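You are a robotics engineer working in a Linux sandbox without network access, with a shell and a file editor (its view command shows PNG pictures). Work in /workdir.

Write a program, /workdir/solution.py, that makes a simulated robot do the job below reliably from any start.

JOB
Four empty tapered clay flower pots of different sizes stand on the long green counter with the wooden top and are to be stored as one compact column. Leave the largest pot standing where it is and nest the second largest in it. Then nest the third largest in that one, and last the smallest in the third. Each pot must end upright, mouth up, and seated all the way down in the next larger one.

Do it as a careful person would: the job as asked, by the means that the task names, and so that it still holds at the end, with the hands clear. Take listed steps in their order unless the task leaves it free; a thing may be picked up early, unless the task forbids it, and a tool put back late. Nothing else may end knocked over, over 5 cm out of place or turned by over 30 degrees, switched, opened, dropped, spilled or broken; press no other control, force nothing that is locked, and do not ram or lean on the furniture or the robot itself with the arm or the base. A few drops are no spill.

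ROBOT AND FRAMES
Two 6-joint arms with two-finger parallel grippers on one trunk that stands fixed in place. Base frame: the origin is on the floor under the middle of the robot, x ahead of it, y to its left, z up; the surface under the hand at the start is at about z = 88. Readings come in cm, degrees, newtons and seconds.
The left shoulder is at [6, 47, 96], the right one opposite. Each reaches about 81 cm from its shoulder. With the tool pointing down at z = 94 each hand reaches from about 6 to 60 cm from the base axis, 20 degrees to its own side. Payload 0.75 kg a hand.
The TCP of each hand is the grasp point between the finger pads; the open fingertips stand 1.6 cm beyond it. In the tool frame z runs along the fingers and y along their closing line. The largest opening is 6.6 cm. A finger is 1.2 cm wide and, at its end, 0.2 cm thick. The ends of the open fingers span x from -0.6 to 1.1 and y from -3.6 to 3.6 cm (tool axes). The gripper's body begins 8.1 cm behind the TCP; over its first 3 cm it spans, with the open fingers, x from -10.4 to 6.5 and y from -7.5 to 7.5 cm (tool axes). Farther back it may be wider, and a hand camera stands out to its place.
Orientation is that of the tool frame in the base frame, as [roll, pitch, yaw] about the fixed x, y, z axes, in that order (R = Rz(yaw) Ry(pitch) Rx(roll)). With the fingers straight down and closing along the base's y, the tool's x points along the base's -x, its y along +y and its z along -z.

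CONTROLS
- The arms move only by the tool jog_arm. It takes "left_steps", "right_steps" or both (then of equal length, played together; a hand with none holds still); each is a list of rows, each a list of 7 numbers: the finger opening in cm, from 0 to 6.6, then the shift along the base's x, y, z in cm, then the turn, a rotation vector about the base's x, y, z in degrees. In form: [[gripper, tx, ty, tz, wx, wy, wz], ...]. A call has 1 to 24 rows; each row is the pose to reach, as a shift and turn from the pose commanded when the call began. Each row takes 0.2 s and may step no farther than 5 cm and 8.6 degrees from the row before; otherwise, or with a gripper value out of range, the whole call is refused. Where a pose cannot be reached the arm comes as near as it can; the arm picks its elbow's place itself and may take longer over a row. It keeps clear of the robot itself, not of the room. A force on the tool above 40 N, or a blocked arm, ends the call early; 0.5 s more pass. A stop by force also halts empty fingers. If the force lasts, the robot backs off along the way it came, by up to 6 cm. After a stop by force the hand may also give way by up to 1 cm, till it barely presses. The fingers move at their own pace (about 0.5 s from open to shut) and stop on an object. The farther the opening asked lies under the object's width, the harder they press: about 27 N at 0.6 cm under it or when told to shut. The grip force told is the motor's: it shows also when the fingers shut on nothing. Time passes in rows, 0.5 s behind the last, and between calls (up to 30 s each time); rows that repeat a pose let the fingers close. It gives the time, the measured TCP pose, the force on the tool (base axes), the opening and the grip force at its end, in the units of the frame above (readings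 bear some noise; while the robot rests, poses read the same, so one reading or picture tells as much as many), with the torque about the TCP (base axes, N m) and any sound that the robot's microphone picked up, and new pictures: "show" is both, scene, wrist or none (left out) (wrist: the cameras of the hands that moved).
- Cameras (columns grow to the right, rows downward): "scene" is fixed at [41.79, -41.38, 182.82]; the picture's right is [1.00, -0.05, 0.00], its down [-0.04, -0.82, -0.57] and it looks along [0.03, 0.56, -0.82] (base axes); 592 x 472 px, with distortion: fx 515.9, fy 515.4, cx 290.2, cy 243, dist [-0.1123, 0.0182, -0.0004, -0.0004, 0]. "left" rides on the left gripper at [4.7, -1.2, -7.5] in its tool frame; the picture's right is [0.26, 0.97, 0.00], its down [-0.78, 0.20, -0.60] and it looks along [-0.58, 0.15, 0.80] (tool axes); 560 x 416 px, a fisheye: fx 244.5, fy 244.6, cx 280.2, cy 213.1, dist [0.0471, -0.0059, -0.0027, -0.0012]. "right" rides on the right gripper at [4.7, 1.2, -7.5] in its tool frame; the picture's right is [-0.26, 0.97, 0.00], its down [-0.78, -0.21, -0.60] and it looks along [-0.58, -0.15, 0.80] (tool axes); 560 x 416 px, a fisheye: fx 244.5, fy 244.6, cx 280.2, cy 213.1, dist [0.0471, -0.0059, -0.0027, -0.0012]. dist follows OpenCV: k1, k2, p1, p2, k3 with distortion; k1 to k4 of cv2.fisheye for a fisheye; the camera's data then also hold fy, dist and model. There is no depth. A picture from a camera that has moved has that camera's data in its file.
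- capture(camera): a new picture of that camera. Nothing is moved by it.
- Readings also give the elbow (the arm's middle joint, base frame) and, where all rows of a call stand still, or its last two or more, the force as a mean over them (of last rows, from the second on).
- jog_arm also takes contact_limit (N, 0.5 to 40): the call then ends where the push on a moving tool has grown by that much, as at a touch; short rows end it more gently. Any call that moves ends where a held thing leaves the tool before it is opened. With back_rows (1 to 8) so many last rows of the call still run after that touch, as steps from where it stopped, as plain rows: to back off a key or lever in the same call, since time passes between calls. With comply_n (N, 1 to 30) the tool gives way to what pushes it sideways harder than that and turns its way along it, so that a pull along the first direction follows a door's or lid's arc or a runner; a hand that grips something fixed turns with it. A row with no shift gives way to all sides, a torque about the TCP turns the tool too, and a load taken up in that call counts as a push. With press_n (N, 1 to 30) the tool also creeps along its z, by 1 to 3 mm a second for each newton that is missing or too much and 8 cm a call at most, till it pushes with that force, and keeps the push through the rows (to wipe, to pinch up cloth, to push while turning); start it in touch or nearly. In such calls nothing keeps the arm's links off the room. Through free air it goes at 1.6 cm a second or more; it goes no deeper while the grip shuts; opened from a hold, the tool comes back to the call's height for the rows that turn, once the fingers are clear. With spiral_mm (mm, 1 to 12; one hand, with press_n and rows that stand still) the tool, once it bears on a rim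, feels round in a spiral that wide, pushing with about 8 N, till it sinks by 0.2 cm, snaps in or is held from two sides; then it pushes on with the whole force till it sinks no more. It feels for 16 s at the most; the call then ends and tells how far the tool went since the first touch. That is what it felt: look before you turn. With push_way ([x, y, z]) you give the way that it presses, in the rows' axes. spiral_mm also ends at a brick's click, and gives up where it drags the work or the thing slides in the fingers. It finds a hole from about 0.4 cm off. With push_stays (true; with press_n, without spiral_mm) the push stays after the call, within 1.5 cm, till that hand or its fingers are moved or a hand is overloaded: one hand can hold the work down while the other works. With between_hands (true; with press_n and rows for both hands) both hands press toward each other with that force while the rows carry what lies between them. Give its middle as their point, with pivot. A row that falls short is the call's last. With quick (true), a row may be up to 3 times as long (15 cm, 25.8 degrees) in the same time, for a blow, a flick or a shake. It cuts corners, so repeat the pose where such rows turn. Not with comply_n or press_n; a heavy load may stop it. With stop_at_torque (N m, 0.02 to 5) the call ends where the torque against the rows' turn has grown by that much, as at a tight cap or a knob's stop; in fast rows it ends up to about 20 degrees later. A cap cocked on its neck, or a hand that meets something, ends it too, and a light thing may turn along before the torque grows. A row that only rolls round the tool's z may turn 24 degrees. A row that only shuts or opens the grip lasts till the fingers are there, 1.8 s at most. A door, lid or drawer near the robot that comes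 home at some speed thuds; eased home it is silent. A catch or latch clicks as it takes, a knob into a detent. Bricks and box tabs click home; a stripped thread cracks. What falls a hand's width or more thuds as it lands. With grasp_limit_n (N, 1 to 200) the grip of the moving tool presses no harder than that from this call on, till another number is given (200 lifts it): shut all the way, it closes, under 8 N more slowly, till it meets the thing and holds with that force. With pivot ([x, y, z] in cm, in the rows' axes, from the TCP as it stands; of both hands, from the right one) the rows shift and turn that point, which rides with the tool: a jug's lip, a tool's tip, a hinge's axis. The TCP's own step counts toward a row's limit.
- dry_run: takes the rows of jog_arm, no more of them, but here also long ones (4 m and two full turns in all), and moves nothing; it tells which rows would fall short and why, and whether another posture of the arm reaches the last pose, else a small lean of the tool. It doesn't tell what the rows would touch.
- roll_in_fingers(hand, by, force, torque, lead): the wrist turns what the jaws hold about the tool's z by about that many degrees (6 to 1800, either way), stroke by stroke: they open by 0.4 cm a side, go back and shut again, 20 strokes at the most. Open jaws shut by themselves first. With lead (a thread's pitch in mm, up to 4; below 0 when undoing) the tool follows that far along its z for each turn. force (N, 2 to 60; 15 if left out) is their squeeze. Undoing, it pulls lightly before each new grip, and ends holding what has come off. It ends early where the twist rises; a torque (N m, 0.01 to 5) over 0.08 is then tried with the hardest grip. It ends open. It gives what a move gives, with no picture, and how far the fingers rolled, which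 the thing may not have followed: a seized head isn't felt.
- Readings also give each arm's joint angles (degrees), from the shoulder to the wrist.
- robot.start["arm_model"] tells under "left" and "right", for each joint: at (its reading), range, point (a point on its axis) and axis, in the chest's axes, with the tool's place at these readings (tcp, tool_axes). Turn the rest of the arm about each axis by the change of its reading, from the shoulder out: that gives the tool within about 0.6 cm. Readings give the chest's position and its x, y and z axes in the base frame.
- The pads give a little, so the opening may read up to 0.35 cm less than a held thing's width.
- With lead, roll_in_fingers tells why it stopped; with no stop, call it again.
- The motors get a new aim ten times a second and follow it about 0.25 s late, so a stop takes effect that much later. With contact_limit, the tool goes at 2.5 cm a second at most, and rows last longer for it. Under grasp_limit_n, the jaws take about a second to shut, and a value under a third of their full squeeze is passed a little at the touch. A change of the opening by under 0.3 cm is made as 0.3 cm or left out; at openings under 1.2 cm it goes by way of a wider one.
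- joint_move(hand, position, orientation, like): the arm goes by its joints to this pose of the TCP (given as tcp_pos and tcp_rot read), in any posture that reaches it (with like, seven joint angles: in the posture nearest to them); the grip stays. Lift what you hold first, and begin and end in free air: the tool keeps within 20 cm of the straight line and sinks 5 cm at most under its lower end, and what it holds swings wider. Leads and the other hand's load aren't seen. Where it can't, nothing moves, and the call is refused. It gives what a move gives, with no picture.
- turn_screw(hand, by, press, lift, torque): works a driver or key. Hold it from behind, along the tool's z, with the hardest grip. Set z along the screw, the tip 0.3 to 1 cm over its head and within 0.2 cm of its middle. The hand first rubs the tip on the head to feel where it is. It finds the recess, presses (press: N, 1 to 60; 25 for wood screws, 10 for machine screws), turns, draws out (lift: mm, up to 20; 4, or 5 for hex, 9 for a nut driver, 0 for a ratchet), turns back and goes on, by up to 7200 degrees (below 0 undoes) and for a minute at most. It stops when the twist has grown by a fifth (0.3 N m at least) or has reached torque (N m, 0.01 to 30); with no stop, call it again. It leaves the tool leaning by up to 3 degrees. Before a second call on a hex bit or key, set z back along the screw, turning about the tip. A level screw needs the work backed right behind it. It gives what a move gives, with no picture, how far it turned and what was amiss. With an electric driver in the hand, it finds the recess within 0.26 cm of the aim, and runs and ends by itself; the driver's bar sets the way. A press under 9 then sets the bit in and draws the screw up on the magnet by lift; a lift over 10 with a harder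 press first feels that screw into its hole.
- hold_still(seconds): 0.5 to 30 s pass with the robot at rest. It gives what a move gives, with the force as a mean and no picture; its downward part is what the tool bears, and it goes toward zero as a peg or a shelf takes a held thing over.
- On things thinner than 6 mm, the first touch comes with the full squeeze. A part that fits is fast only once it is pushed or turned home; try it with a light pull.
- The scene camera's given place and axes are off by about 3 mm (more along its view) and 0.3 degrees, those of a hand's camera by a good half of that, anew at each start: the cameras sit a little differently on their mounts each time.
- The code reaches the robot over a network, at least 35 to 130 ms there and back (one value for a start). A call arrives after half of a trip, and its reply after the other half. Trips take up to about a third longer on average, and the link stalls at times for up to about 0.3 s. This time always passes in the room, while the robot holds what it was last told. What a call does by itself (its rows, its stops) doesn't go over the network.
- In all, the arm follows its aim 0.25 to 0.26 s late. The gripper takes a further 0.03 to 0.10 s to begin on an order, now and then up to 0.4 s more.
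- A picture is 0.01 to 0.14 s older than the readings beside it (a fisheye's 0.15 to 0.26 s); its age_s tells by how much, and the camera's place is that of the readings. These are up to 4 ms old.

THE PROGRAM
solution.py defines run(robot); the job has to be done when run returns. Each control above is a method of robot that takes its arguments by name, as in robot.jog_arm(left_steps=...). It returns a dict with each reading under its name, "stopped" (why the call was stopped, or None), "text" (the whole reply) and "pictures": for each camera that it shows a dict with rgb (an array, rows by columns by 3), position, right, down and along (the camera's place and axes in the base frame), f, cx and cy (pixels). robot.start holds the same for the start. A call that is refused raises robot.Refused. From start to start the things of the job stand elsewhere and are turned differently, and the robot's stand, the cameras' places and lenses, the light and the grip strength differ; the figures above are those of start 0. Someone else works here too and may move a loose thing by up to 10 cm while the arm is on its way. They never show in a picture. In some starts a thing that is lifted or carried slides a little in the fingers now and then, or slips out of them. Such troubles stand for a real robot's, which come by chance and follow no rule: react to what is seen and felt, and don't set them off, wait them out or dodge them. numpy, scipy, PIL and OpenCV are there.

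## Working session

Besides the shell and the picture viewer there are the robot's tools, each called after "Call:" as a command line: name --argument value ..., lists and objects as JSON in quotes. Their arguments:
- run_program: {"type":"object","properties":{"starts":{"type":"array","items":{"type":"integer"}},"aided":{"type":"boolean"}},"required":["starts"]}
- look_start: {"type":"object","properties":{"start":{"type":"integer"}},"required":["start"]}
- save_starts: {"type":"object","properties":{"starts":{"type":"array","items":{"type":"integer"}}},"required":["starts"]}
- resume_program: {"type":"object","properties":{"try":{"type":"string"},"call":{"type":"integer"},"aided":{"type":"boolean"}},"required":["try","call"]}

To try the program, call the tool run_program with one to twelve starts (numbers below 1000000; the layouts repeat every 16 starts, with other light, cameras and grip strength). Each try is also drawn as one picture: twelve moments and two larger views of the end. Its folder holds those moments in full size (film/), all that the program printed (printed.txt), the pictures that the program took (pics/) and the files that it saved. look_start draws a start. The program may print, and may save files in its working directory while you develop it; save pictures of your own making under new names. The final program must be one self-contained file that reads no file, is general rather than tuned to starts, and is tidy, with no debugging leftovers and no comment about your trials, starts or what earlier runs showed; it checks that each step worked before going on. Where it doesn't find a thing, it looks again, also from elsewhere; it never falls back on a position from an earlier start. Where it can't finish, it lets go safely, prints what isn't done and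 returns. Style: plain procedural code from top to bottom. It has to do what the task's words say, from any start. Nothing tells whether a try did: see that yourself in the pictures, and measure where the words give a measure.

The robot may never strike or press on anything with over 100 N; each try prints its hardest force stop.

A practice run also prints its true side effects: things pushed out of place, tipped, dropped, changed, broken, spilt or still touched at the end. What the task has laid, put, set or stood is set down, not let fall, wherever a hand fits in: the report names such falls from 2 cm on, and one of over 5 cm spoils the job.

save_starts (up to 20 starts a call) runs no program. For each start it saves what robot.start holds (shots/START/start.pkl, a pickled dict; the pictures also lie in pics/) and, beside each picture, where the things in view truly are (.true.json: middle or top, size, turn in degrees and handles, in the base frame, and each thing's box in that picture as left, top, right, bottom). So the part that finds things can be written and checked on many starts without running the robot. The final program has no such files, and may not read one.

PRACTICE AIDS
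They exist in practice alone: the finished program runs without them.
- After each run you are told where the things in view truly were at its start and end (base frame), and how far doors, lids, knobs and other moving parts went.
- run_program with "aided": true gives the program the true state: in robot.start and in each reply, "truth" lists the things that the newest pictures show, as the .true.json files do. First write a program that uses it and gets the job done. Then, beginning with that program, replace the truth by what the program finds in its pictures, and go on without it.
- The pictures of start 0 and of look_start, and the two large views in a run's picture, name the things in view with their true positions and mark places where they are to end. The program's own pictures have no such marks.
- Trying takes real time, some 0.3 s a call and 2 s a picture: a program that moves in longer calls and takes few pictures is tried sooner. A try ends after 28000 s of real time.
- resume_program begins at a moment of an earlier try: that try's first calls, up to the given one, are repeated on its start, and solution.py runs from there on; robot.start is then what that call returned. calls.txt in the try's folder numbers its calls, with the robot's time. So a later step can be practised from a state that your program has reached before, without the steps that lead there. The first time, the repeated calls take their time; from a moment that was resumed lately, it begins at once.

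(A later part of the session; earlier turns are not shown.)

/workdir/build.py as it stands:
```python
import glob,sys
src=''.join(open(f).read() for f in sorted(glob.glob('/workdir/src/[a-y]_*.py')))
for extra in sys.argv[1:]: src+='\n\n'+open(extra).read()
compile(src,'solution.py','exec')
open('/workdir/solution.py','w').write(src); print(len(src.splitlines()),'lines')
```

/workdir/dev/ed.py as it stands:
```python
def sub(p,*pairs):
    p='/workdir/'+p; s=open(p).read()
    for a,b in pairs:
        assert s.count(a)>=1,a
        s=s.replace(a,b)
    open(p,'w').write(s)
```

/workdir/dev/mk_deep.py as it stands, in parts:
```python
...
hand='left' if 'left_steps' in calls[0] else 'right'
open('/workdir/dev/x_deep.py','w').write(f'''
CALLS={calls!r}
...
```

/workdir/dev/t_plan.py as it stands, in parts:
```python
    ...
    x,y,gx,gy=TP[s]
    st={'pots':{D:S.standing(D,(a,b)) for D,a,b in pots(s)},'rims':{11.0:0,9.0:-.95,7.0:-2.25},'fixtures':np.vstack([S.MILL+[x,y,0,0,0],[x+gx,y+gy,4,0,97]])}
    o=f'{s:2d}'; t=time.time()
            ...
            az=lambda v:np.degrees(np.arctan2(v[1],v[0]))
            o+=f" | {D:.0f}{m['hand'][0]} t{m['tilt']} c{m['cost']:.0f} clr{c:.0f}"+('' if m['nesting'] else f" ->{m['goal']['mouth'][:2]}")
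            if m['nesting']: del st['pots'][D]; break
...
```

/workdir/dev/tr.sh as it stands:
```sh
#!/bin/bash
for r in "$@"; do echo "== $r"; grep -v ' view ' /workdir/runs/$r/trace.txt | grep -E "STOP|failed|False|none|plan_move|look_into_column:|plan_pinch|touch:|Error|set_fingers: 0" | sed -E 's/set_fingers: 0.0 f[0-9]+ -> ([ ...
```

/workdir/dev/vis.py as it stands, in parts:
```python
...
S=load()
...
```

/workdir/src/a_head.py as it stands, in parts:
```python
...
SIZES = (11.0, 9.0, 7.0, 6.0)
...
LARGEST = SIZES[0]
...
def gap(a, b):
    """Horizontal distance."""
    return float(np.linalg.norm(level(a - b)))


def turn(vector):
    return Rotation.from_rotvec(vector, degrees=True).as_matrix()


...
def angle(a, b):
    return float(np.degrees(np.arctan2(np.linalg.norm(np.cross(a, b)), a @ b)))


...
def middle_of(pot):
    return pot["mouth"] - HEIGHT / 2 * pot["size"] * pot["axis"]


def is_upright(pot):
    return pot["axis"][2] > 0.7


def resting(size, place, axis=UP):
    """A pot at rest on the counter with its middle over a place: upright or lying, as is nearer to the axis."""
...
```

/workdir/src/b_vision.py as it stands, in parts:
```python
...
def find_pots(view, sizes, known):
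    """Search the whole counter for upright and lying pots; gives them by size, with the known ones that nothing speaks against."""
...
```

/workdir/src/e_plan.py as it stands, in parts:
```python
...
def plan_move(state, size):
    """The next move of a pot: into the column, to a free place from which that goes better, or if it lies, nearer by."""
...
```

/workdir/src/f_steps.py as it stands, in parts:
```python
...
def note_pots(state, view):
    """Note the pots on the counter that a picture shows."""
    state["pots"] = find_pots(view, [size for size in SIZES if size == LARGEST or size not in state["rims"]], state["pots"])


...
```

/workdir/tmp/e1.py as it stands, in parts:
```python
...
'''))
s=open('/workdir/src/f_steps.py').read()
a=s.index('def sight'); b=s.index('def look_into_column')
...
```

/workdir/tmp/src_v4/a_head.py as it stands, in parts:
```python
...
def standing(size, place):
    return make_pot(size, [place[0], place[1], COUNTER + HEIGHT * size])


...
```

```bash
cd /workdir && python - <<'E'
import sys; sys.path.insert(0,'/workdir/dev')
from ed import sub
sub('src/f_steps.py',('''    """Note the pots on the counter that a picture shows."""
    state["pots"] = find_pots(view, [size for size in SIZES if size == LARGEST or size not in state["rims"]], state["pots"])
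''','''    """Note the pots on the counter that a picture shows; those that have stayed at their places keep their measures."""
    known = state["pots"]
    found = find_pots(view, [size for size in SIZES if size == LARGEST or size not in state["rims"]], known)
    state["pots"] = {size: known[size] if size in known and np.linalg.norm(known[size]["mouth"] - pot["mouth"]) < 3 else pot
                     for size, pot in found.items()}
'''))
sub('dev/t_plan.py',("S.standing(D,(a,b))","S.resting(D,np.array([a,b,0]))"),("'rims':","'flat':np.array([.8,.6,0]),'rims':"),("t{m['tilt']}","t{S.angle(S.UP,-m['held']['axis']):.0f}"))
E
cd dev && python t_plan.py && cat > t_cover.py <<'E'
from vis import S; import numpy as np,sys,time
from multiprocessing import Pool
size=float(sys.argv[1])
def job(a):
    x,y,az=a; pot=S.resting(size,np.array([x,y,0.]),S.turn(az*S.UP)[:,0])
    st={'pots':{11.:S.resting(11.,np.array([53.,-3,0])),size:pot},'flat':None,'rims':{11.0:0,9.0:-.95,7.0:-2.25},'fixtures':np.vstack([S.MILL+[75,-25,0,0,0],[76,-27,4,0,97]])}
    if S.gap(S.middle_of(pot),st['pots'][11.]['mouth'])<4.5+.5*size: return ' ',0
    t=time.time(); m=S.plan_move(st,size)
    return 'X' if m is None else ('.' if m['cost']<25 else 'o') if S.is_upright(m['goal']) else ('t' if m['cost']<35 else 'T'),time.time()-t
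XS=(32,42,52,63); YS=(9,-3,-15,-32); R=Pool(2).map(job,[(x,y,az) for y in YS for x in XS for az in range(0,360,45)])
s=''.join(r[0] for r in R)
for i,y in enumerate(YS): print(f'{y:4d}',' '.join(f'{x}:'+s[(i*4+k)*8:(i*4+k+1)*8] for k,x in enumerate(XS)))
print(np.mean([r[1] for r in R]),np.max([r[1] for r in R]))
E
python t_cover.py 9; python t_cover.py 6
```

```text
 0 | 9l t48 c17 clr14 | 7r t51 c8 clr3 ->[42.  4.] | 7l t45 c17 clr10 | 6l t48 c18 clr10 2.4s
 1 | 9r t27 c10 clr9 | 7r t27 c11 clr7 | 6r t24 c9 clr17 0.6s
 2 | 9r t33 c12 clr11 | 7r t48 c21 clr2 | 6r t30 c11 clr12 0.5s
 3 | 9l t39 c14 clr21 | 7r t30 c16 clr2 | 6r t30 c11 clr8 0.6s
 4 | 9l t42 c15 clr12 | 7r t45 c16 clr6 | 6r t39 c15 clr10 0.7s
 5 | 9l t45 c17 clr15 | 7r t45 c17 clr7 | 6l t45 c16 clr10 0.8s
 6 | 9r t48 c17 clr13 | 7r t48 c17 clr3 | 6r t45 c16 clr12 0.5s
 7 | 9r t21 c8 clr9 | 7r t33 c12 clr3 | 6r t21 c7 clr10 0.7s
 8 | 9r t21 c8 clr9 | 7r t21 c8 clr5 | 6r t21 c8 clr17 0.6s
 9 | 9l t33 c12 clr21 | 7r t54 c10 clr3 ->[36. 14.] | 7l t33 c12 clr10 | 6l t30 c11 clr11 2.2s
10 | 9l t45 c17 clr14 | 7r t69 c17 clr3 ->[38. -6.] | 7l t45 c17 clr17 | 6r t21 c3 clr12 ->[38. -6.] | 6l t45 c16 clr16 3.6s
11 | 9l t36 c14 clr12 | 7r t48 c17 clr8 | 6l t36 c13 clr11 0.7s
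12 | 9l t21 c7 clr15 | 7r t39 c15 clr9 | 6l t21 c7 clr6 0.7s
13 | 9r t21 c8 clr11 | 7r t21 c7 clr4 | 6r t21 c8 clr15 0.6s
14 | 9l t45 c16 clr7 | 7r t27 c10 clr6 | 6r t24 c9 clr17 0.7s
15 | 9r t24 c9 clr9 | 7r t45 c17 clr4 | 6r t21 c7 clr7 0.7s
   9 32:........ 42:.......o 52:t.....ot 63:t....ott
  -3 32:........ 42:t....... 52:         63:XT..X...
 -15 32:........ 42:.t...... 52:tto..... 63:ttt.....
 -32 32:........ 42:........ 52:tt...... 63:tt......
3.7637821082025766 7.053120851516724
   9 32:........ 42:.......t 52:t.....tt 63:TT...TTt
  -3 32:o....... 42:t....... 52:         63:XXooXooX
 -15 32:........ 42:.t...... 52:ttt..... 63:TtTT...T
 -32 32:........ 42:........ 52:t....... 63:tt......
4.0235984195023775 7.301685810089111
```

```bash
cd /workdir && python build.py dev/x_debug.py && tail -n 4 runs/025_start13/calls.txt
```

```text
1247 lines
166 279.2 s jog_arm
167 282.6 s jog_arm
168 282.7 s capture
169 282.8 s capture
```

Call:
resume_program --try "025_start13" --call 167 --aided true

```text
start 13: the program ran to its end; ended at 728 s after 259 calls; force stops 4, the hardest at 42 N; side effects: none; picture: runs/027_start13/film.png
truly, at the start (base frame, cm): clay pot middle [29.4, 4.8, 92.0], turned 1.0 degrees; clay pot middle [56.4, -30.0, 91.1], turned 97.0 degrees; clay pot top [29.4, 4.8, 88.5], turned 1.0 degrees; clay pot middle [39.9, -38.2, 90.7], turned -70.0 degrees; clay pot top [56.4, -30.0, 88.5], turned 97.0 degrees; waffle iron lid middle [47.8, 57.0, 98.0], turned to -0.0 degrees (shut 0.0, open 105.0); batter jug middle [36.9, 29.8, 93.0], turned 30.0 degrees; clay pot middle [48.3, -14.5, 92.9], turned 15.0 degrees; waffle iron middle [49.5, 57.0, 92.7], turned -90.0 degrees; coffee mill crank middle [65.5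, -43.8, 109.5], turned to 0.0 degrees (shut 0.0, open 360.0)
truly, at the end (base frame, cm): clay pot middle [48.7, -14.0, 92.9], turned 23.0 degrees; clay pot top [48.7, -14.0, 88.5], turned 23.0 degrees; clay pot middle [48.7, -14.0, 92.6], turned -157.0 degrees; clay pot top [48.7, -14.0, 89.4], turned 23.0 degrees; clay pot middle [48.7, -13.9, 94.0], turned -67.0 degrees; clay pot top [48.7, -14.0, 89.9], turned -157.0 degrees; waffle iron lid middle [47.8, 57.0, 98.0], turned to -0.0 degrees (shut 0.0, open 105.0); batter jug middle [36.9, 29.8, 93.0], turned 30.0 degrees; waffle iron switch middle [38.3, 63.0, 91.2], turned to 0.0 degrees (shut 0.0, open 48.0); waffle iron middle [49.5, 57.0, 92.7], turned -90.0 degrees; coffee mill crank middle [65.5, -43.8, 109.5], turned to 0.0 degrees (shut 0.0, open 360.0); kettle lid middle [55.1, -78.5, 109.5], turned to -0.0 degrees (shut 0.0, open 82.0); Bougies drawer middle [49.2, -45.0, 75.6], slid to 0.0 (shut 0.0, open 40.9); clay pot middle [48.7, -14.0, 92.9], turned 23.0 degrees
truly, parts that move: waffle iron lid turns from 0 (shut) to 105 (open) degrees: -0 at the start, -0 to -0 on the way, -0 at the end; coffee mill crank turns from 0 (shut) to 360 (open) degrees: 0 at the start, 0 to 0 on the way, 0 at the end; kettle lid turns from 0 (shut) to 82 (open) degrees: -0 at the start, -0 to -0 on the way, -0 at the end; Bougies drawer slides from 0 (shut) to 409 (open) mm: 0 at the start, 0 to 0 on the way, 0 at the end; Bouchons drawer slides from 0 (shut) to 409 (open) mm: 0 at the start, 0 to 0 on the way, 0 at the end; Serviettes drawer slides from 0 (shut) to 409 (open) mm: 0 at the start, 0 to 0 on the way, 0 at the end; Moules drawer slides from 0 (shut) to 409 (open) mm: 0 at the start, 0 to 0 on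 the way, 0 at the end; waffle iron switch turns from 0 (shut) to 48 (open) degrees: 0 at the start, 0 to 0 on the way, 0 at the end
```

```bash
cd /workdir && cp -r src tmp/src_v5 && dev/tr.sh 027_start13; grep -n "find_pots" runs/027_start13/trace.txt | cut -c1-150
```

```text
== 027_start13
#10 plan_pinch: right c7 t21 h42
w0.46@42 w0.43@42 
#22 plan_move: 9.0 left t95 s-0 o6.6 c19 h-78>-70 nest False goal [33.3 -11.7 92.5]
w5.81@-2 
#54 touch: miss [0.1 0.0 0.5] F [7 -14 3] set_down
#56 plan_move: 9.0 right t12 s-1 o3.0 c7 h-148>-102 nest False goal [32.0 -14.0 96.1]
w0.41@-87 
#75 touch: miss [-0.1 0.1 0.3] F [1 3 -1] set_down
#77 plan_move: 9.0 right t21 s-1 o3.0 c7 h48>42 nest True goal [48.6 -14.2 98.4]
w0.53@48 w0.41@40 
#111 touch: miss [0.1 0.0 0.1] F [-4 -3 -5] lower_into_column
#116 look_into_column: 9.0 -1.02 true [0.0 0.0 -0.9] col [48.7 -14.2]y21 t0 dyaw 0
#116 plan_move: 7.0 left t12 s1 o3.0 c8 h-78>-78 nest False goal [32.0 2.0 94.3]
#122 close_in: False
#123 pinch: False
#123 pick: False
#123 plan_move: 7.0 left t12- s1 o3.0 c7 h-58>24 nest False goal [32.0 2.0 94.3]
w0.46@8 
#143 touch: miss [0.5 0.3 1.1] F [-5 13 2] set_down
#145 plan_move: 7.0 right t21 s-1 o3.0 c8 h60>42 nest True goal [49.1 -14.2 97.2]
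w0.38@60 
#178 touch: miss [-0.1 0.0 0.1] F [-12 -8 -8] lower_into_column
#183 look_into_column: 7.0 -1.20 true [-0.1 0.0 -2.1] col [48.7 -14.2]y21 t0 dyaw 0
#183 plan_move: 6.0 right t66 s1 o3.0 c42 h144>126 nest False goal [32.0 -14.0 93.4]
#194 STOP stopped in row 4 (right hand): the force on the tool passed its limit at 42 N (the readings are from after the stop); the commanded pose is 
#194 reach: failed miss [0.6 0.5 3.5] close_in<pinch<pick
#197 STOP stopped in row 4 (right hand): the force on the tool passed its limit at 40 N (the readings are from after the stop); the commanded pose is 
#197 reach: failed miss [0.5 0.1 3.3] adjust<pinch<pick
#200 STOP stopped in row 4 (right hand): the force on the tool passed its limit at 40 N (the readings are from after the stop); the commanded pose is 
#200 reach: failed miss [0.5 0.2 3.4] adjust<pinch<pick
#203 STOP stopped in row 4 (right hand): the force on the tool passed its limit at 40 N (the readings are from after the stop); the commanded pose is 
#203 reach: failed miss [0.5 0.3 3.5] adjust<pinch<pick
#204 adjust: False
#205 pinch: False
#205 pick: False
#206 plan_move: 6.0 right t66 s-1 o3.0 c39 h73>96 nest False goal [32.0 -14.0 93.4]
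w0.58@155 
#230 touch: miss [0.2 -0.0 0.5] F [-1 -1 2] set_down
#232 plan_move: 6.0 right t21 s-1 o3.0 c7 h48>42 nest True goal [49.0 -14.1 95.9]
w0.36@48 
#251 touch: miss [0.1 0.0 0.1] F [0 -1 0] lower_into_column
#256 look_into_column: 6.0 0.80 true [0.0 0.1 -1.2] col [48.7 -14.0]y23 t0 dyaw 0
2:#1 find_pots: 7L-168:[33.7 9.9]1.14 9L-0:[52.5 5.3]1.07 11:[48.7 -15.0]1.06
4:#4 find_pots: 7L-169:[33.8 9.9]1.16 11:[48.7 -15.0]1.08 9L-0:[52.5 5.3]1.07
6:#7 find_pots: 7L-168:[33.7 9.9]1.14 11:[49.0 -15.2]1.08 9L-0:[52.5 5.3]1.07 6L144:[56.7 -23.4]0.85
189:#206 find_pots: 11:[49.1 -14.7]1.09 6L151:[56.6 -22.0]0.73
```

View /workdir/runs/027_start13/film.png

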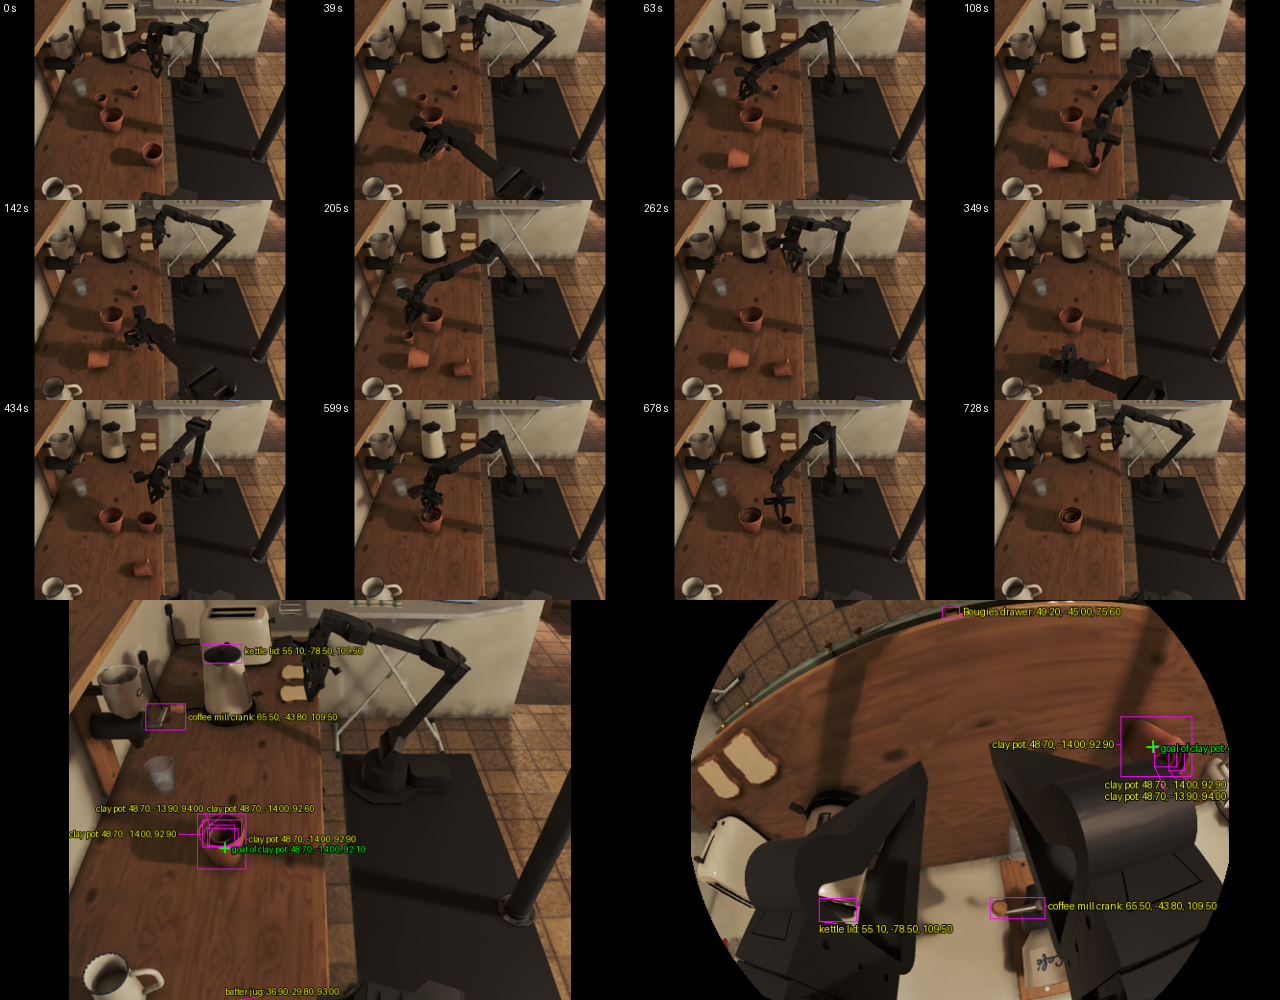

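```bash
cd /workdir; ls; wc -l src/*.py; cat src/a_head.py src/b_vision.py
```

```text
build.py
dev
pics
runs
shots
solution.py
src
start0
tmp
  158 src/a_head.py
  282 src/b_vision.py
   62 src/c_mill.py
  114 src/d_arm.py
  218 src/e_plan.py
  332 src/f_steps.py
 1166 total
"""Nest four clay flower pots into one column, largest first.

Each pot is pinched by its collar, with the hand tilted as far as the arm's reach asks for, and is
guided into the largest pot by the hand's own camera. Lengths are in cm and angles in degrees.
A pot is a dict of its diameter ("size"), the middle of its mouth ("mouth") and its "axis".
A pose is a pair of the TCP's position and the tool's rotation matrix.
"""
import cv2
import numpy as np
from scipy.ndimage import map_coordinates
from scipy.spatial.transform import Rotation

UP = np.array([0.0, 0.0, 1.0])
COUNTER = 88.0
COUNTER_TOP = np.array([[0, 0, 999, 0, COUNTER]])
HANDS = ("left", "right")

# The pots: diameters, and the other measures as shares of the diameter.
SIZES = (11.0, 9.0, 7.0, 6.0)
HEIGHT, COLLAR, SHOULDER_WIDTH, FOOT_WIDTH = 0.9, 0.175, 0.95, 0.63
WALL = 0.46
LARGEST = SIZES[0]

# Clay is redder than wood. The cameras' tone curve adds to the redness of both: log brightness, and what it adds there.
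TONE_CURVE = [3.2, 3.65, 4.1, 4.3, 4.9], [0.0, -0.04, 0.07, 0.04, -0.13]

# A pot on its side: the angle by which its axis rises toward the mouth, and the height of its middle.
LYING_RISE, LYING_HEIGHT = 12.5, 0.4

# A pot's wall has eight flats, and it sinks all the way only with its flats along those of the next larger pot.
# The fingers shut to less than FLAT on a flat. Below: how far a rim lies above the next larger one, seated and caught.
FLAT_TO_FLAT, FLAT = 45, 0.52
SEATED = {9.0: -0.92, 7.0: -1.25, 6.0: 0.9}
CAUGHT = {9.0: -0.25, 7.0: -0.3, 6.0: 1.75}

# The grip: how deep the fingertips reach below the rim, and the stations on the way to an upright and a lying pot.
PINCH_DEPTH = {11.0: 1.1, 9.0: 0.95, 7.0: 0.7, 6.0: 0.7}
FROM_ABOVE = ({"back": 7, "lift": 5}, {"lift": 3.2}, {})
ALONG_FINGERS = ({"out": 8, "lift": 2}, {"out": 4.5}, {})
WIDE, READY, LOOSE, EMPTY, SHUT = 6.6, 3.0, 1.3, 0.22, 0.0
CARRY_HEIGHT = 2.2
LIGHTLY, FIRMLY = 3, 200

# The coffee mill on the wall, as upright cylinders round its crank's pivot: x, y, radius, bottom, top.
CRANK_HEIGHT = 109.5
MILL = np.array([[-7.5, -7.5, 1.6, 108, 111], [-5, -7, 1.6, 108, 111], [-4, -3.5, 1.6, 108.5, 110.5], [-3.5, 0, 1.6, 108.3, 110.7],
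                 [2, 0, 3.6, 103.5, 114], [8, 0, 3.6, 106, 113], [2.2, 0, 5.3, 113, 126], [113, 0, 100, 0, 200]])

# The arms: shoulders, links, and the play that friction gives each joint to either side.
SHOULDER = {"left": np.array([6.0, 47.0, 96.0]), "right": np.array([6.0, -47.0, 96.0])}
UPPER_ARM, FOREARM, HAND_LENGTH = 30.58, 30.0, 19.97
PARKING = {"left": np.array([28.0, 45.0, 114.0]), "right": np.array([28.0, -47.0, 114.0])}
FULL_STRETCH = 56.8
JOINT_RANGE = np.array([[-120, 120], [-60, 78], [0, 150], [-165, 165], [12, 122], [-165, 165]])
PLAY = np.array([0.13, 1.1, 0.38, 0.05, 0.2, 0.08])

# A finger, slice by slice along the tool's z: z, x from and to, y from and to beyond half the opening.
FINGERTIP = np.array([0.4, 0.0, 1.85])
FINGER = np.array([[1.85, -0.2, 1.0, -0.05, 0.4], [0.0, -0.8, 1.4, 0.1, 1.25], [-2.0, -1.6, 1.9, 0.25, 2.0],
                   [-3.6, -2.2, 2.3, 0.35, 2.4], [-4.5, -2.6, 3.1, 0.4, 2.5], [-5.5, -3.0, 3.6, 0.4, 2.6],
                   [-7.0, -3.0, 3.6, 0.4, 2.6]])

# The hand as spheres in the tool's frame: x, y, z, radius.
HAND = np.array([[0.3, -1.8, 0.9, 0.7], [0.3, 1.8, 0.9, 0.7], [0.2, -2.2, -1.5, 1.4], [0.2, 2.2, -1.5, 1.4],
                 [0.2, -2.6, -4.5, 2.2], [0.2, 2.6, -4.5, 2.2], [0, -5, -9.5, 2.8], [0, 0, -9.5, 2.8], [0, 5, -9.5, 2.8],
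                 [4.9, 0, -8, 1.9], [-1, 0, -13, 4], [-1, 0, -17, 3.5], [0, 0, -21, 4], [-9.3, 0, -11.5, 3.5]])


# ---------------------------------------------------------------- geometry

def unit(v):
    return v / (np.linalg.norm(v, axis=-1, keepdims=True) + 1e-12)


def level(v):
    return v * [1.0, 1.0, 0.0]


def gap(a, b):
    """Horizontal distance."""
    return float(np.linalg.norm(level(a - b)))


def turn(vector):
    return Rotation.from_rotvec(vector, degrees=True).as_matrix()


def turn_between(start, end):
    return Rotation.from_matrix(end @ start.T).as_rotvec(degrees=True)


def angle(a, b):
    return float(np.degrees(np.arctan2(np.linalg.norm(np.cross(a, b)), a @ b)))


def align(a, b):
    """The smallest rotation that takes direction a to direction b."""
    return turn(unit(np.cross(a, b)) * angle(a, b))


def across(axis):
    """Two directions at right angles to the axis and to each other."""
    first = unit(np.cross(axis, np.eye(3)[np.argmin(np.abs(axis))]))
    return first, np.cross(axis, first)


def grid(*ranges):
    return np.stack(np.meshgrid(*ranges, indexing="ij"), -1).reshape(-1, len(ranges))


def span(reach, step):
    count = int(round(reach / step))
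    return np.arange(-count, count + 1) * step


def make_pot(size, mouth, axis=UP):
    return {"size": size, "mouth": np.array(mouth, float), "axis": np.array(axis, float)}


def middle_of(pot):
    return pot["mouth"] - HEIGHT / 2 * pot["size"] * pot["axis"]


def is_upright(pot):
    return pot["axis"][2] > 0.7


def resting(size, place, axis=UP):
    """A pot at rest on the counter with its middle over a place: upright or lying, as is nearer to the axis."""
    if axis[2] > 0.7:
        axis, height = UP, HEIGHT / 2
    else:
        axis, height = unit(unit(level(axis)) + np.tan(np.radians(LYING_RISE)) * UP), LYING_HEIGHT
    return make_pot(size, level(place) + (COUNTER + height * size) * UP + HEIGHT / 2 * size * axis, axis)


def ring(pot, width, depth, count=24):
    """Points round a pot; width and depth are shares of its diameter."""
    first, second = across(pot["axis"])
    phase = np.linspace(0, 2 * np.pi, count, endpoint=False)[:, None]
    spokes = np.cos(phase) * first + np.sin(phase) * second
    return pot["mouth"] + pot["size"] * (width / 2 * spokes - depth * pot["axis"])


def finger_points(side, opening, heights):
    """Points of a finger in the tool's frame, for each of some heights along the tool's z."""
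    x_from, x_to, y_from, y_to = (np.interp(-heights, -FINGER[:, 0], FINGER[:, k])[:, None] for k in range(1, 5))
    x, y = grid(np.linspace(0, 1, 7), np.linspace(0, 1, 3)).T
    return np.stack([x_from + x * (x_to - x_from), side * (opening / 2 + y_from + y * (y_to - y_from)), heights[:, None] + 0 * x], -1)


def carried(pot, pose):
    """A pot that is given in the tool's frame, in the base frame."""
    return make_pot(pot["size"], pose[0] + pose[1] @ pot["mouth"], pose[1] @ pot["axis"])


def in_tool(pot, pose):
    return make_pot(pot["size"], (pot["mouth"] - pose[0]) @ pose[1], pot["axis"] @ pose[1])


# ---------------------------------------------------------------- pictures

def project(view, points):
    x, y, z = np.moveaxis((points - view["eye"]) @ view["axes"].T, -1, 0)
    k = view["dist"]
    radius = np.hypot(x, y) + 1e-9
    off_axis = np.arctan2(radius, z)
    if view["model"] == "fisheye":
        t = np.minimum(off_axis, 1.6)
        scale = t * (1 + k[0] * t ** 2 + k[1] * t ** 4 + k[2] * t ** 6 + k[3] * t ** 8) / radius
    else:
        t = np.tan(np.minimum(off_axis, 0.85))
        scale = t * (1 + k[0] * t ** 2 + k[1] * t ** 4 + k[4] * t ** 6) / radius
    return np.stack([view["f"] * scale * x + view["cx"], view["fy"] * scale * y + view["cy"]], -1)


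def sample(image, pixels, order=1):
    return map_coordinates(image, [pixels[..., 1], pixels[..., 0]], order=order, cval=0.0)


def paint(mask, view, points, value=0):
    hull = cv2.convexHull(np.round(project(view, points)).astype(np.int32))
    cv2.fillConvexPoly(mask, hull, value)


def paint_pot(mask, view, pot, value=0):
    paint(mask, view, np.vstack([ring(pot, 1, 0), ring(pot, 1, COLLAR)]), value)
    paint(mask, view, np.vstack([ring(pot, SHOULDER_WIDTH, COLLAR), ring(pot, FOOT_WIDTH, HEIGHT)]), value)


def open_to(view, in_front=()):
    """The part of a picture that neither the fingers nor the given pots cover."""
    mask = view["open"].copy()
    for pot in in_front:
        paint_pot(mask, view, pot)
    return cv2.erode(mask, np.ones((5, 5), np.uint8), borderValue=0).astype(np.float32)


def open_against(view, pot, behind):
    """The same for a pot before another one, without that part of its outline where clay meets clay."""
    inside = np.zeros_like(view["open"])
    paint_pot(inside, view, pot, 1)
    inside = cv2.erode(inside, np.ones((13, 13), np.uint8))
    return np.maximum(open_to(view, [behind]), open_to(view) * inside)


def make_view(shot, pose=None, read_pose=None, opening=None):
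    """Colour maps and camera of a picture. A hand's camera is carried from the read pose to the given one."""
    view = {key: shot[key] for key in ("f", "fy", "cx", "cy", "dist", "model")}
    left, _, right = np.linalg.svd(np.array([shot["right"], shot["down"], shot["along"]], float))
    view["axes"], view["eye"] = left @ right, np.array(shot["position"], float)
    rgb = cv2.GaussianBlur(shot["rgb"].astype(np.float32), (0, 0), 0.8)
    view["open"] = np.ones(rgb.shape[:2], np.uint8)
    if pose is not None:
        correction = pose[1] @ read_pose[1].T
        view["eye"] = pose[0] + correction @ (view["eye"] - read_pose[0])
        view["axes"] = view["axes"] @ correction.T
        rows, columns = np.indices(rgb.shape[:2])
        view["open"][np.hypot(columns - view["cx"], rows - view["cy"]) > 1.12 * view["f"]] = 0
        for side in (-1, 1):
            slices = finger_points(side, opening, FINGER[:, 0])
            for near, far in zip(slices, slices[1:]):
                paint(view["open"], view, pose[0] + np.vstack([near, far]) @ pose[1].T)
    logs = np.log(rgb + 3)
    view["light"] = logs.mean(2)
    view["red"] = logs @ np.float32([1.0, -1.64, 0.6]) - np.interp(view["light"], *TONE_CURVE).astype(np.float32)
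    view["tint"] = logs[..., 0] - logs[..., 2]
    view["warm"] = np.clip((view["tint"] - 0.35) / 0.2, 0, 1)
    top = project(view, grid(np.arange(28, 80, 1.5), np.arange(-50, 40, 1.5), [COUNTER]))
    top = top[sample(view["warm"] * view["open"], top, 0) > 0.9]
    wood = np.percentile(sample(view["red"], top, 0), 45) if len(top) > 30 else np.median(view["red"])
    view["clay"] = np.clip((view["red"] - wood - 0.04) / 0.11, 0, 1) * view["warm"]
    return view


# ---------------------------------------------------------------- pots in pictures

def cone_outline(eye, mouths, axes, top, bottom, count):
    """Outline of cone sections seen from the eye; top and bottom are (radius, depth below the mouth).

    Gives points, a step along the outline at each, and which of them belong to the outline.
    """
    to_eye = eye - mouths
    rise = np.sum(to_eye * axes, -1, keepdims=True)
    aside = to_eye - rise * axes
    toward, sideways = unit(aside)[:, None], np.cross(axes, unit(aside))[:, None]
    slope = (top[0] - bottom[0]) / (bottom[1] - top[1])
    edge = np.arccos(np.clip((top[0] + slope * (rise + top[1])) / (np.linalg.norm(aside, axis=-1, keepdims=True) + 1e-9), -1, 1))
    round_about = np.linspace(-np.pi, np.pi, count, endpoint=False) + 0 * edge
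    down = (np.arange(max(2, int(count * (bottom[1] - top[1]) / (2 * np.pi * top[0])))) + 0.5)
    down = down / len(down) + 0 * edge
    phase = np.hstack([round_about, round_about[:, ::2], edge + 0 * down, -edge + 0 * down])
    share = np.hstack([0 * round_about, 0 * round_about[:, ::2] + 1, down, down])
    facing = np.abs(phase) < edge
    on_top, on_bottom = share == 0, share == 1
    seen = np.where(on_top, facing != (rise > -top[1]),
                    np.where(on_bottom, facing != (rise < -bottom[1]), (edge > 0.25) & (edge < 2.9)))
    spokes = np.cos(phase)[..., None] * toward + np.sin(phase)[..., None] * sideways
    radius, depth = (top[i] + share * (bottom[i] - top[i]) for i in (0, 1))
    points = mouths[:, None] + radius[..., None] * spokes - depth[..., None] * axes[:, None]
    along = np.where((on_top | on_bottom)[..., None], np.cross(axes[:, None], spokes), axes[:, None] + slope * spokes)
    return points, along, seen


def score_poses(view, size, mouths, axes, slack, mask):
    """How well the clay colour ends at the outline of a pot at each of many poses: at best 1."""
    axes = np.broadcast_to(axes, mouths.shape)
    points, along, seen = cone_outline(view["eye"], mouths, axes, (0.505 * size, 0.03 * size),
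                                       (FOOT_WIDTH / 2 * size, HEIGHT * size), 20)
    outward = unit(np.cross(along, points - view["eye"]))
    outward *= np.sign(np.sum(outward * (points - (mouths - 0.4 * size * axes)[:, None]), -1, keepdims=True))
    inner, outer = project(view, points - slack * outward), project(view, points + slack * outward)
    usable = seen * sample(mask, inner, 0) * sample(mask, outer, 0)
    inside = sample(view["clay"], inner)
    fit = inside - sample(view["clay"], outer) - 0.3 * (1 - inside)
    return (fit * usable).sum(1) / (0.65 * usable.sum(1) + 0.35 * seen.sum(1) + 1e-9)


def pot_edges(view, pot, rim_only):
    """Points on a pot's visible edges, their outward normals in the picture, and which lie on the rim's top."""
    size, mouth, axis = pot["size"], pot["mouth"], pot["axis"]
    to_eye = view["eye"] - mouth
    rise = to_eye @ axis
    count = int(np.clip(0.45 * view["f"] * size / np.linalg.norm(to_eye), 28, 64))
    points, along, rim_top = [], [], []
    if not rim_only:
        collar = (size / 2, 0.0), (size / 2, COLLAR * size)
        body = (SHOULDER_WIDTH / 2 * size, COLLAR * size), (FOOT_WIDTH / 2 * size, HEIGHT * size)
        for part, other in ((collar, body), (body, collar)):
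            spots, steps, seen = (a[0] for a in cone_outline(view["eye"], mouth[None], axis[None], *part, count))
            rays = spots - view["eye"]
            for share in np.linspace(0, 1, 5):
                radius, depth = (other[0][i] + share * (other[1][i] - other[0][i]) for i in (0, 1))
                crossing = rays * ((-depth - rise) / (rays @ axis + 1e-9))[:, None] + to_eye + depth * axis
                seen = seen & (np.linalg.norm(crossing, axis=1) > radius)
            points.append(spots[seen])
            along.append(steps[seen])
            rim_top.append(np.zeros(seen.sum()))
    if rise > 0.15 * size:
        for width, side in ((1 - 2 * WALL / size, -1), (1, 1))[:1 + rim_only]:
            spots = ring(pot, width, 0, count)
            spokes = unit(spots - mouth)
            seen = rim_only | (spokes @ unit(to_eye) > -0.5 * unit(to_eye) @ axis + 0.45 * (1 - unit(to_eye) @ axis))
            points.append(spots[seen])
            along.append(np.cross(axis, spokes[seen]))
            rim_top.append(np.full(seen.sum(), side))
    if not points:
        return np.zeros((0, 3)), np.zeros((0, 2)), np.zeros(0)
    points, along, rim_top = np.vstack(points), np.vstack(along), np.hstack(rim_top)
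    pixels = project(view, points)
    normals = unit(project(view, points + 0.01 * along) - pixels)[:, ::-1] * [1, -1]
    inward = np.where(rim_top[:, None] == 0, mouth - 0.3 * size * axis, mouth) - points
    normals *= -np.sign(np.sum(normals * (project(view, points + 0.01 * inward) - pixels), 1, keepdims=True))
    return points, normals, rim_top


def find_edges(view, mask, pixels, normals, rim_top, reach):
    """For each outline point the offset of the best edge along its normal, and that edge's strength."""
    offsets = np.arange(-reach - 1.5, reach + 1.6, 0.5)
    lines = pixels[:, None] + offsets[:, None] * normals[:, None]
    red, light, clay = (sample(view[name], lines) for name in ("red", "light", "clay"))
    red, light = red[:, :-6] - red[:, 6:], light[:, 1:-5] - light[:, 5:-1]
    outline = (0.7 * np.tanh(red / 0.14) + 0.55 * np.tanh(np.abs(light) / 0.25)) * (0.4 + 0.6 * clay[:, :-6])
    strength = np.where(rim_top[:, None] == 0, outline, np.tanh(rim_top[:, None] * light / 0.4))
    visible = sample(mask, lines, 0)
    visible = visible[:, :-6] * visible[:, 6:]
    offsets = offsets[3:-3]
    best = np.argmax(strength * visible * (1 - 0.35 * (offsets / reach) ** 2), 1)
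    usable = visible[:, len(offsets) // 2] > 0
    return offsets[best], np.clip(strength[np.arange(len(best)), best], 0, 1) * usable, usable


def fit_pot(view, start, prior, spread, mask, reaches, rim_only=False):
    """Fit a pot's edges to a picture, held to the prior by spread (cm across, cm up, degrees of lean).

    The result also tells the share of its visible edges that were found ("match") and their number ("support").
    """
    pot = make_pot(start["size"], start["mouth"], start["axis"])
    stiffness = 1 / np.array([spread[0], spread[0], spread[1], spread[2], spread[2]])
    for reach in reaches:
        points, normals, rim_top = pot_edges(view, pot, rim_only)
        if len(points) < 8:
            return dict(pot, match=0.0, support=0.0)
        pixels = project(view, points)
        offsets, strength, usable = find_edges(view, mask, pixels, normals, rim_top, reach)
        tolerance = 1.0 + 0.006 * pot["size"] * view["f"] / np.linalg.norm(points - view["eye"], axis=1)
        pivots = np.array(across(pot["axis"]))
        motions = [np.broadcast_to(e, points.shape) for e in np.eye(3)]
        motions += [np.radians(np.cross(pivot, points - pot["mouth"])) for pivot in pivots]
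        slopes = np.stack([np.sum((project(view, points + 0.01 * m) - pixels) * normals, 1) / 0.01 for m in motions], 1)
        pull = np.r_[prior["mouth"] - pot["mouth"], pivots @ np.degrees(np.cross(pot["axis"], prior["axis"]))]
        step = np.zeros(5)
        for width in (reach, reach / 2, reach / 4, reach / 4):
            weights = 0.5 * strength / (1 + ((offsets - slopes @ step) / np.maximum(width, tolerance)) ** 2) ** 2
            step = np.linalg.solve((slopes.T * weights) @ slopes + np.diag(stiffness ** 2),
                                   (slopes.T * weights) @ offsets + stiffness ** 2 * pull)
        pot["mouth"], pot["axis"] = pot["mouth"] + step[:3], turn(step[3:] @ pivots) @ pot["axis"]
    found = np.minimum(strength / 0.45, 1) * (np.abs(offsets - slopes @ step) < tolerance)
    return dict(pot, match=float(found.sum() / max(usable.sum(), 1)), support=float(found.sum()))


def peaks(scores, places, apart, count):
    """Indices of the best scores whose places lie apart."""
    scores, chosen = scores.copy(), []
    for _ in range(count):
        chosen.append(int(np.argmax(scores)))
        scores[np.linalg.norm(places - places[chosen[-1]], axis=1) < apart] = -9
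    return chosen


def refit(view, pot, doubt, lean, mask):
    """The best fit of a pot that is expected at a pose, give or take doubt (cm across and up) and lean (degrees)."""
    mouths = pot["mouth"] + grid(span(doubt[0], doubt[0] / 7), span(doubt[0], doubt[0] / 7), span(doubt[1], doubt[1] / 2))
    scores = score_poses(view, pot["size"], mouths, pot["axis"], 0.25 + doubt[0] / 14, mask)
    starts = [pot] + [dict(pot, mouth=mouths[index]) for index in peaks(scores, mouths, doubt[0] / 3, 3)]
    best = dict(pot, match=0.0, support=0.0)
    dice = np.random.default_rng(0)
    for trial in range(14):
        if trial >= len(starts):
            if best["match"] > 0.8:
                break
            base = best if trial % 2 else pot
            starts.append(make_pot(pot["size"], base["mouth"] + 0.3 * dice.normal(size=3) * np.minimum([doubt[0], doubt[0], doubt[1]], 1.5),
                                   turn(0.7 * lean * dice.normal(size=3)) @ base["axis"]))
        fit = fit_pot(view, starts[trial], pot, (doubt[0] / 2, doubt[1] / 2, lean / 2), mask, (10, 7, 5, 4, 4, 4))
        if fit["match"] * fit["support"] > best["match"] * best["support"]:
            best = fit
    return best


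def find_rim(view, mask, column, rims, size):
    """Where a pot's rim shows as a bright ring in the column, whose other rims lie at the given heights.

    Gives its height above the next larger rim, and how clear the ring is: at best 1.
    """
    outer = rims[SIZES[SIZES.index(size) - 1]]
    rises, scores = np.arange(SEATED[size] - 0.5, CAUGHT[size] + 0.5, 0.05), []
    for height in outer + rises:
        visible = mask
        for other, above in rims.items():
            if above > height + 0.1:
                mouth = np.zeros(mask.shape, np.uint8)
                paint(mouth, view, ring(dict(column, size=other), 1 - 2 * WALL / other, -above / other), 1)
                visible = visible * mouth
        rings = [project(view, ring(dict(column, size=size), 1 - (1.1 * WALL + inset) / size, -height / size, 72)) for inset in (0, -0.8, 0.8)]
        on_rim, *beside = (sample(view["light"], pixels) for pixels in rings)
        usable = sample(visible, rings[0], 0)
        scores.append(np.tanh((on_rim - beside) / 0.3).mean(0) @ usable / max(usable.sum(), 30))
    return rises[np.argmax(scores)], max(scores)


def find_pots(view, sizes, known):
    """Search the whole counter for upright and lying pots; gives them by size, with the known ones that nothing speaks against."""
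    places = grid(np.arange(22, 86, 0.8), np.arange(-54, 40, 0.8), [0])
    sideways = [turn(azimuth * UP)[0] for azimuth in range(0, 360, 20)]
    mask = open_to(view)
    clay = cv2.blur(view["clay"] * mask, (9, 9))
    spread, discount = ((3.0, 1.2, 3.0), 0.12) if view["model"] == "fisheye" else ((2.0, 0.3, 1.0), 0.0)
    fits = [dict(pot, score=pot.get("score", 0.9)) for pot in known.values()]
    for size in sizes:
        for axes, lean, unlikely in (([UP], spread[2], 0.0), (sideways, 8, 0.1))[:1 + (size < LARGEST)]:
            models = [resting(size, np.zeros(3), axis) for axis in axes]
            near = places[sample(clay, project(view, places + middle_of(models[0]) + 0.15 * size * UP), 0) > 0.2]
            if not len(near):
                continue
            mouths = np.vstack([near + model["mouth"] for model in models])
            axes = np.repeat([model["axis"] for model in models], len(near), 0)
            scores = score_poses(view, size, mouths, axes, 0.55, mask)
            for index in peaks(scores, mouths, 3.0, 5):
                if scores[index] > 0.2:
                    guess = make_pot(size, mouths[index], axes[index])
                    pot = fit_pot(view, guess, guess, (*spread[:2], lean), mask, (3, 2, 2, 2))
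                    colour = score_poses(view, size, pot["mouth"][None], pot["axis"], 0.35, mask)[0]
                    fits.append(dict(resting(size, middle_of(pot), pot["axis"]), score=colour + 0.5 * pot["match"] - unlikely - discount))
    found = {}
    for pot in sorted(fits, key=lambda fit: -fit["score"]):
        apart = all(gap(middle_of(pot), middle_of(other)) > 0.4 * (pot["size"] + other["size"]) for other in found.values())
        if pot["score"] > 0.72 and apart and pot["size"] not in found:
            found[pot["size"]] = pot
    return found
```

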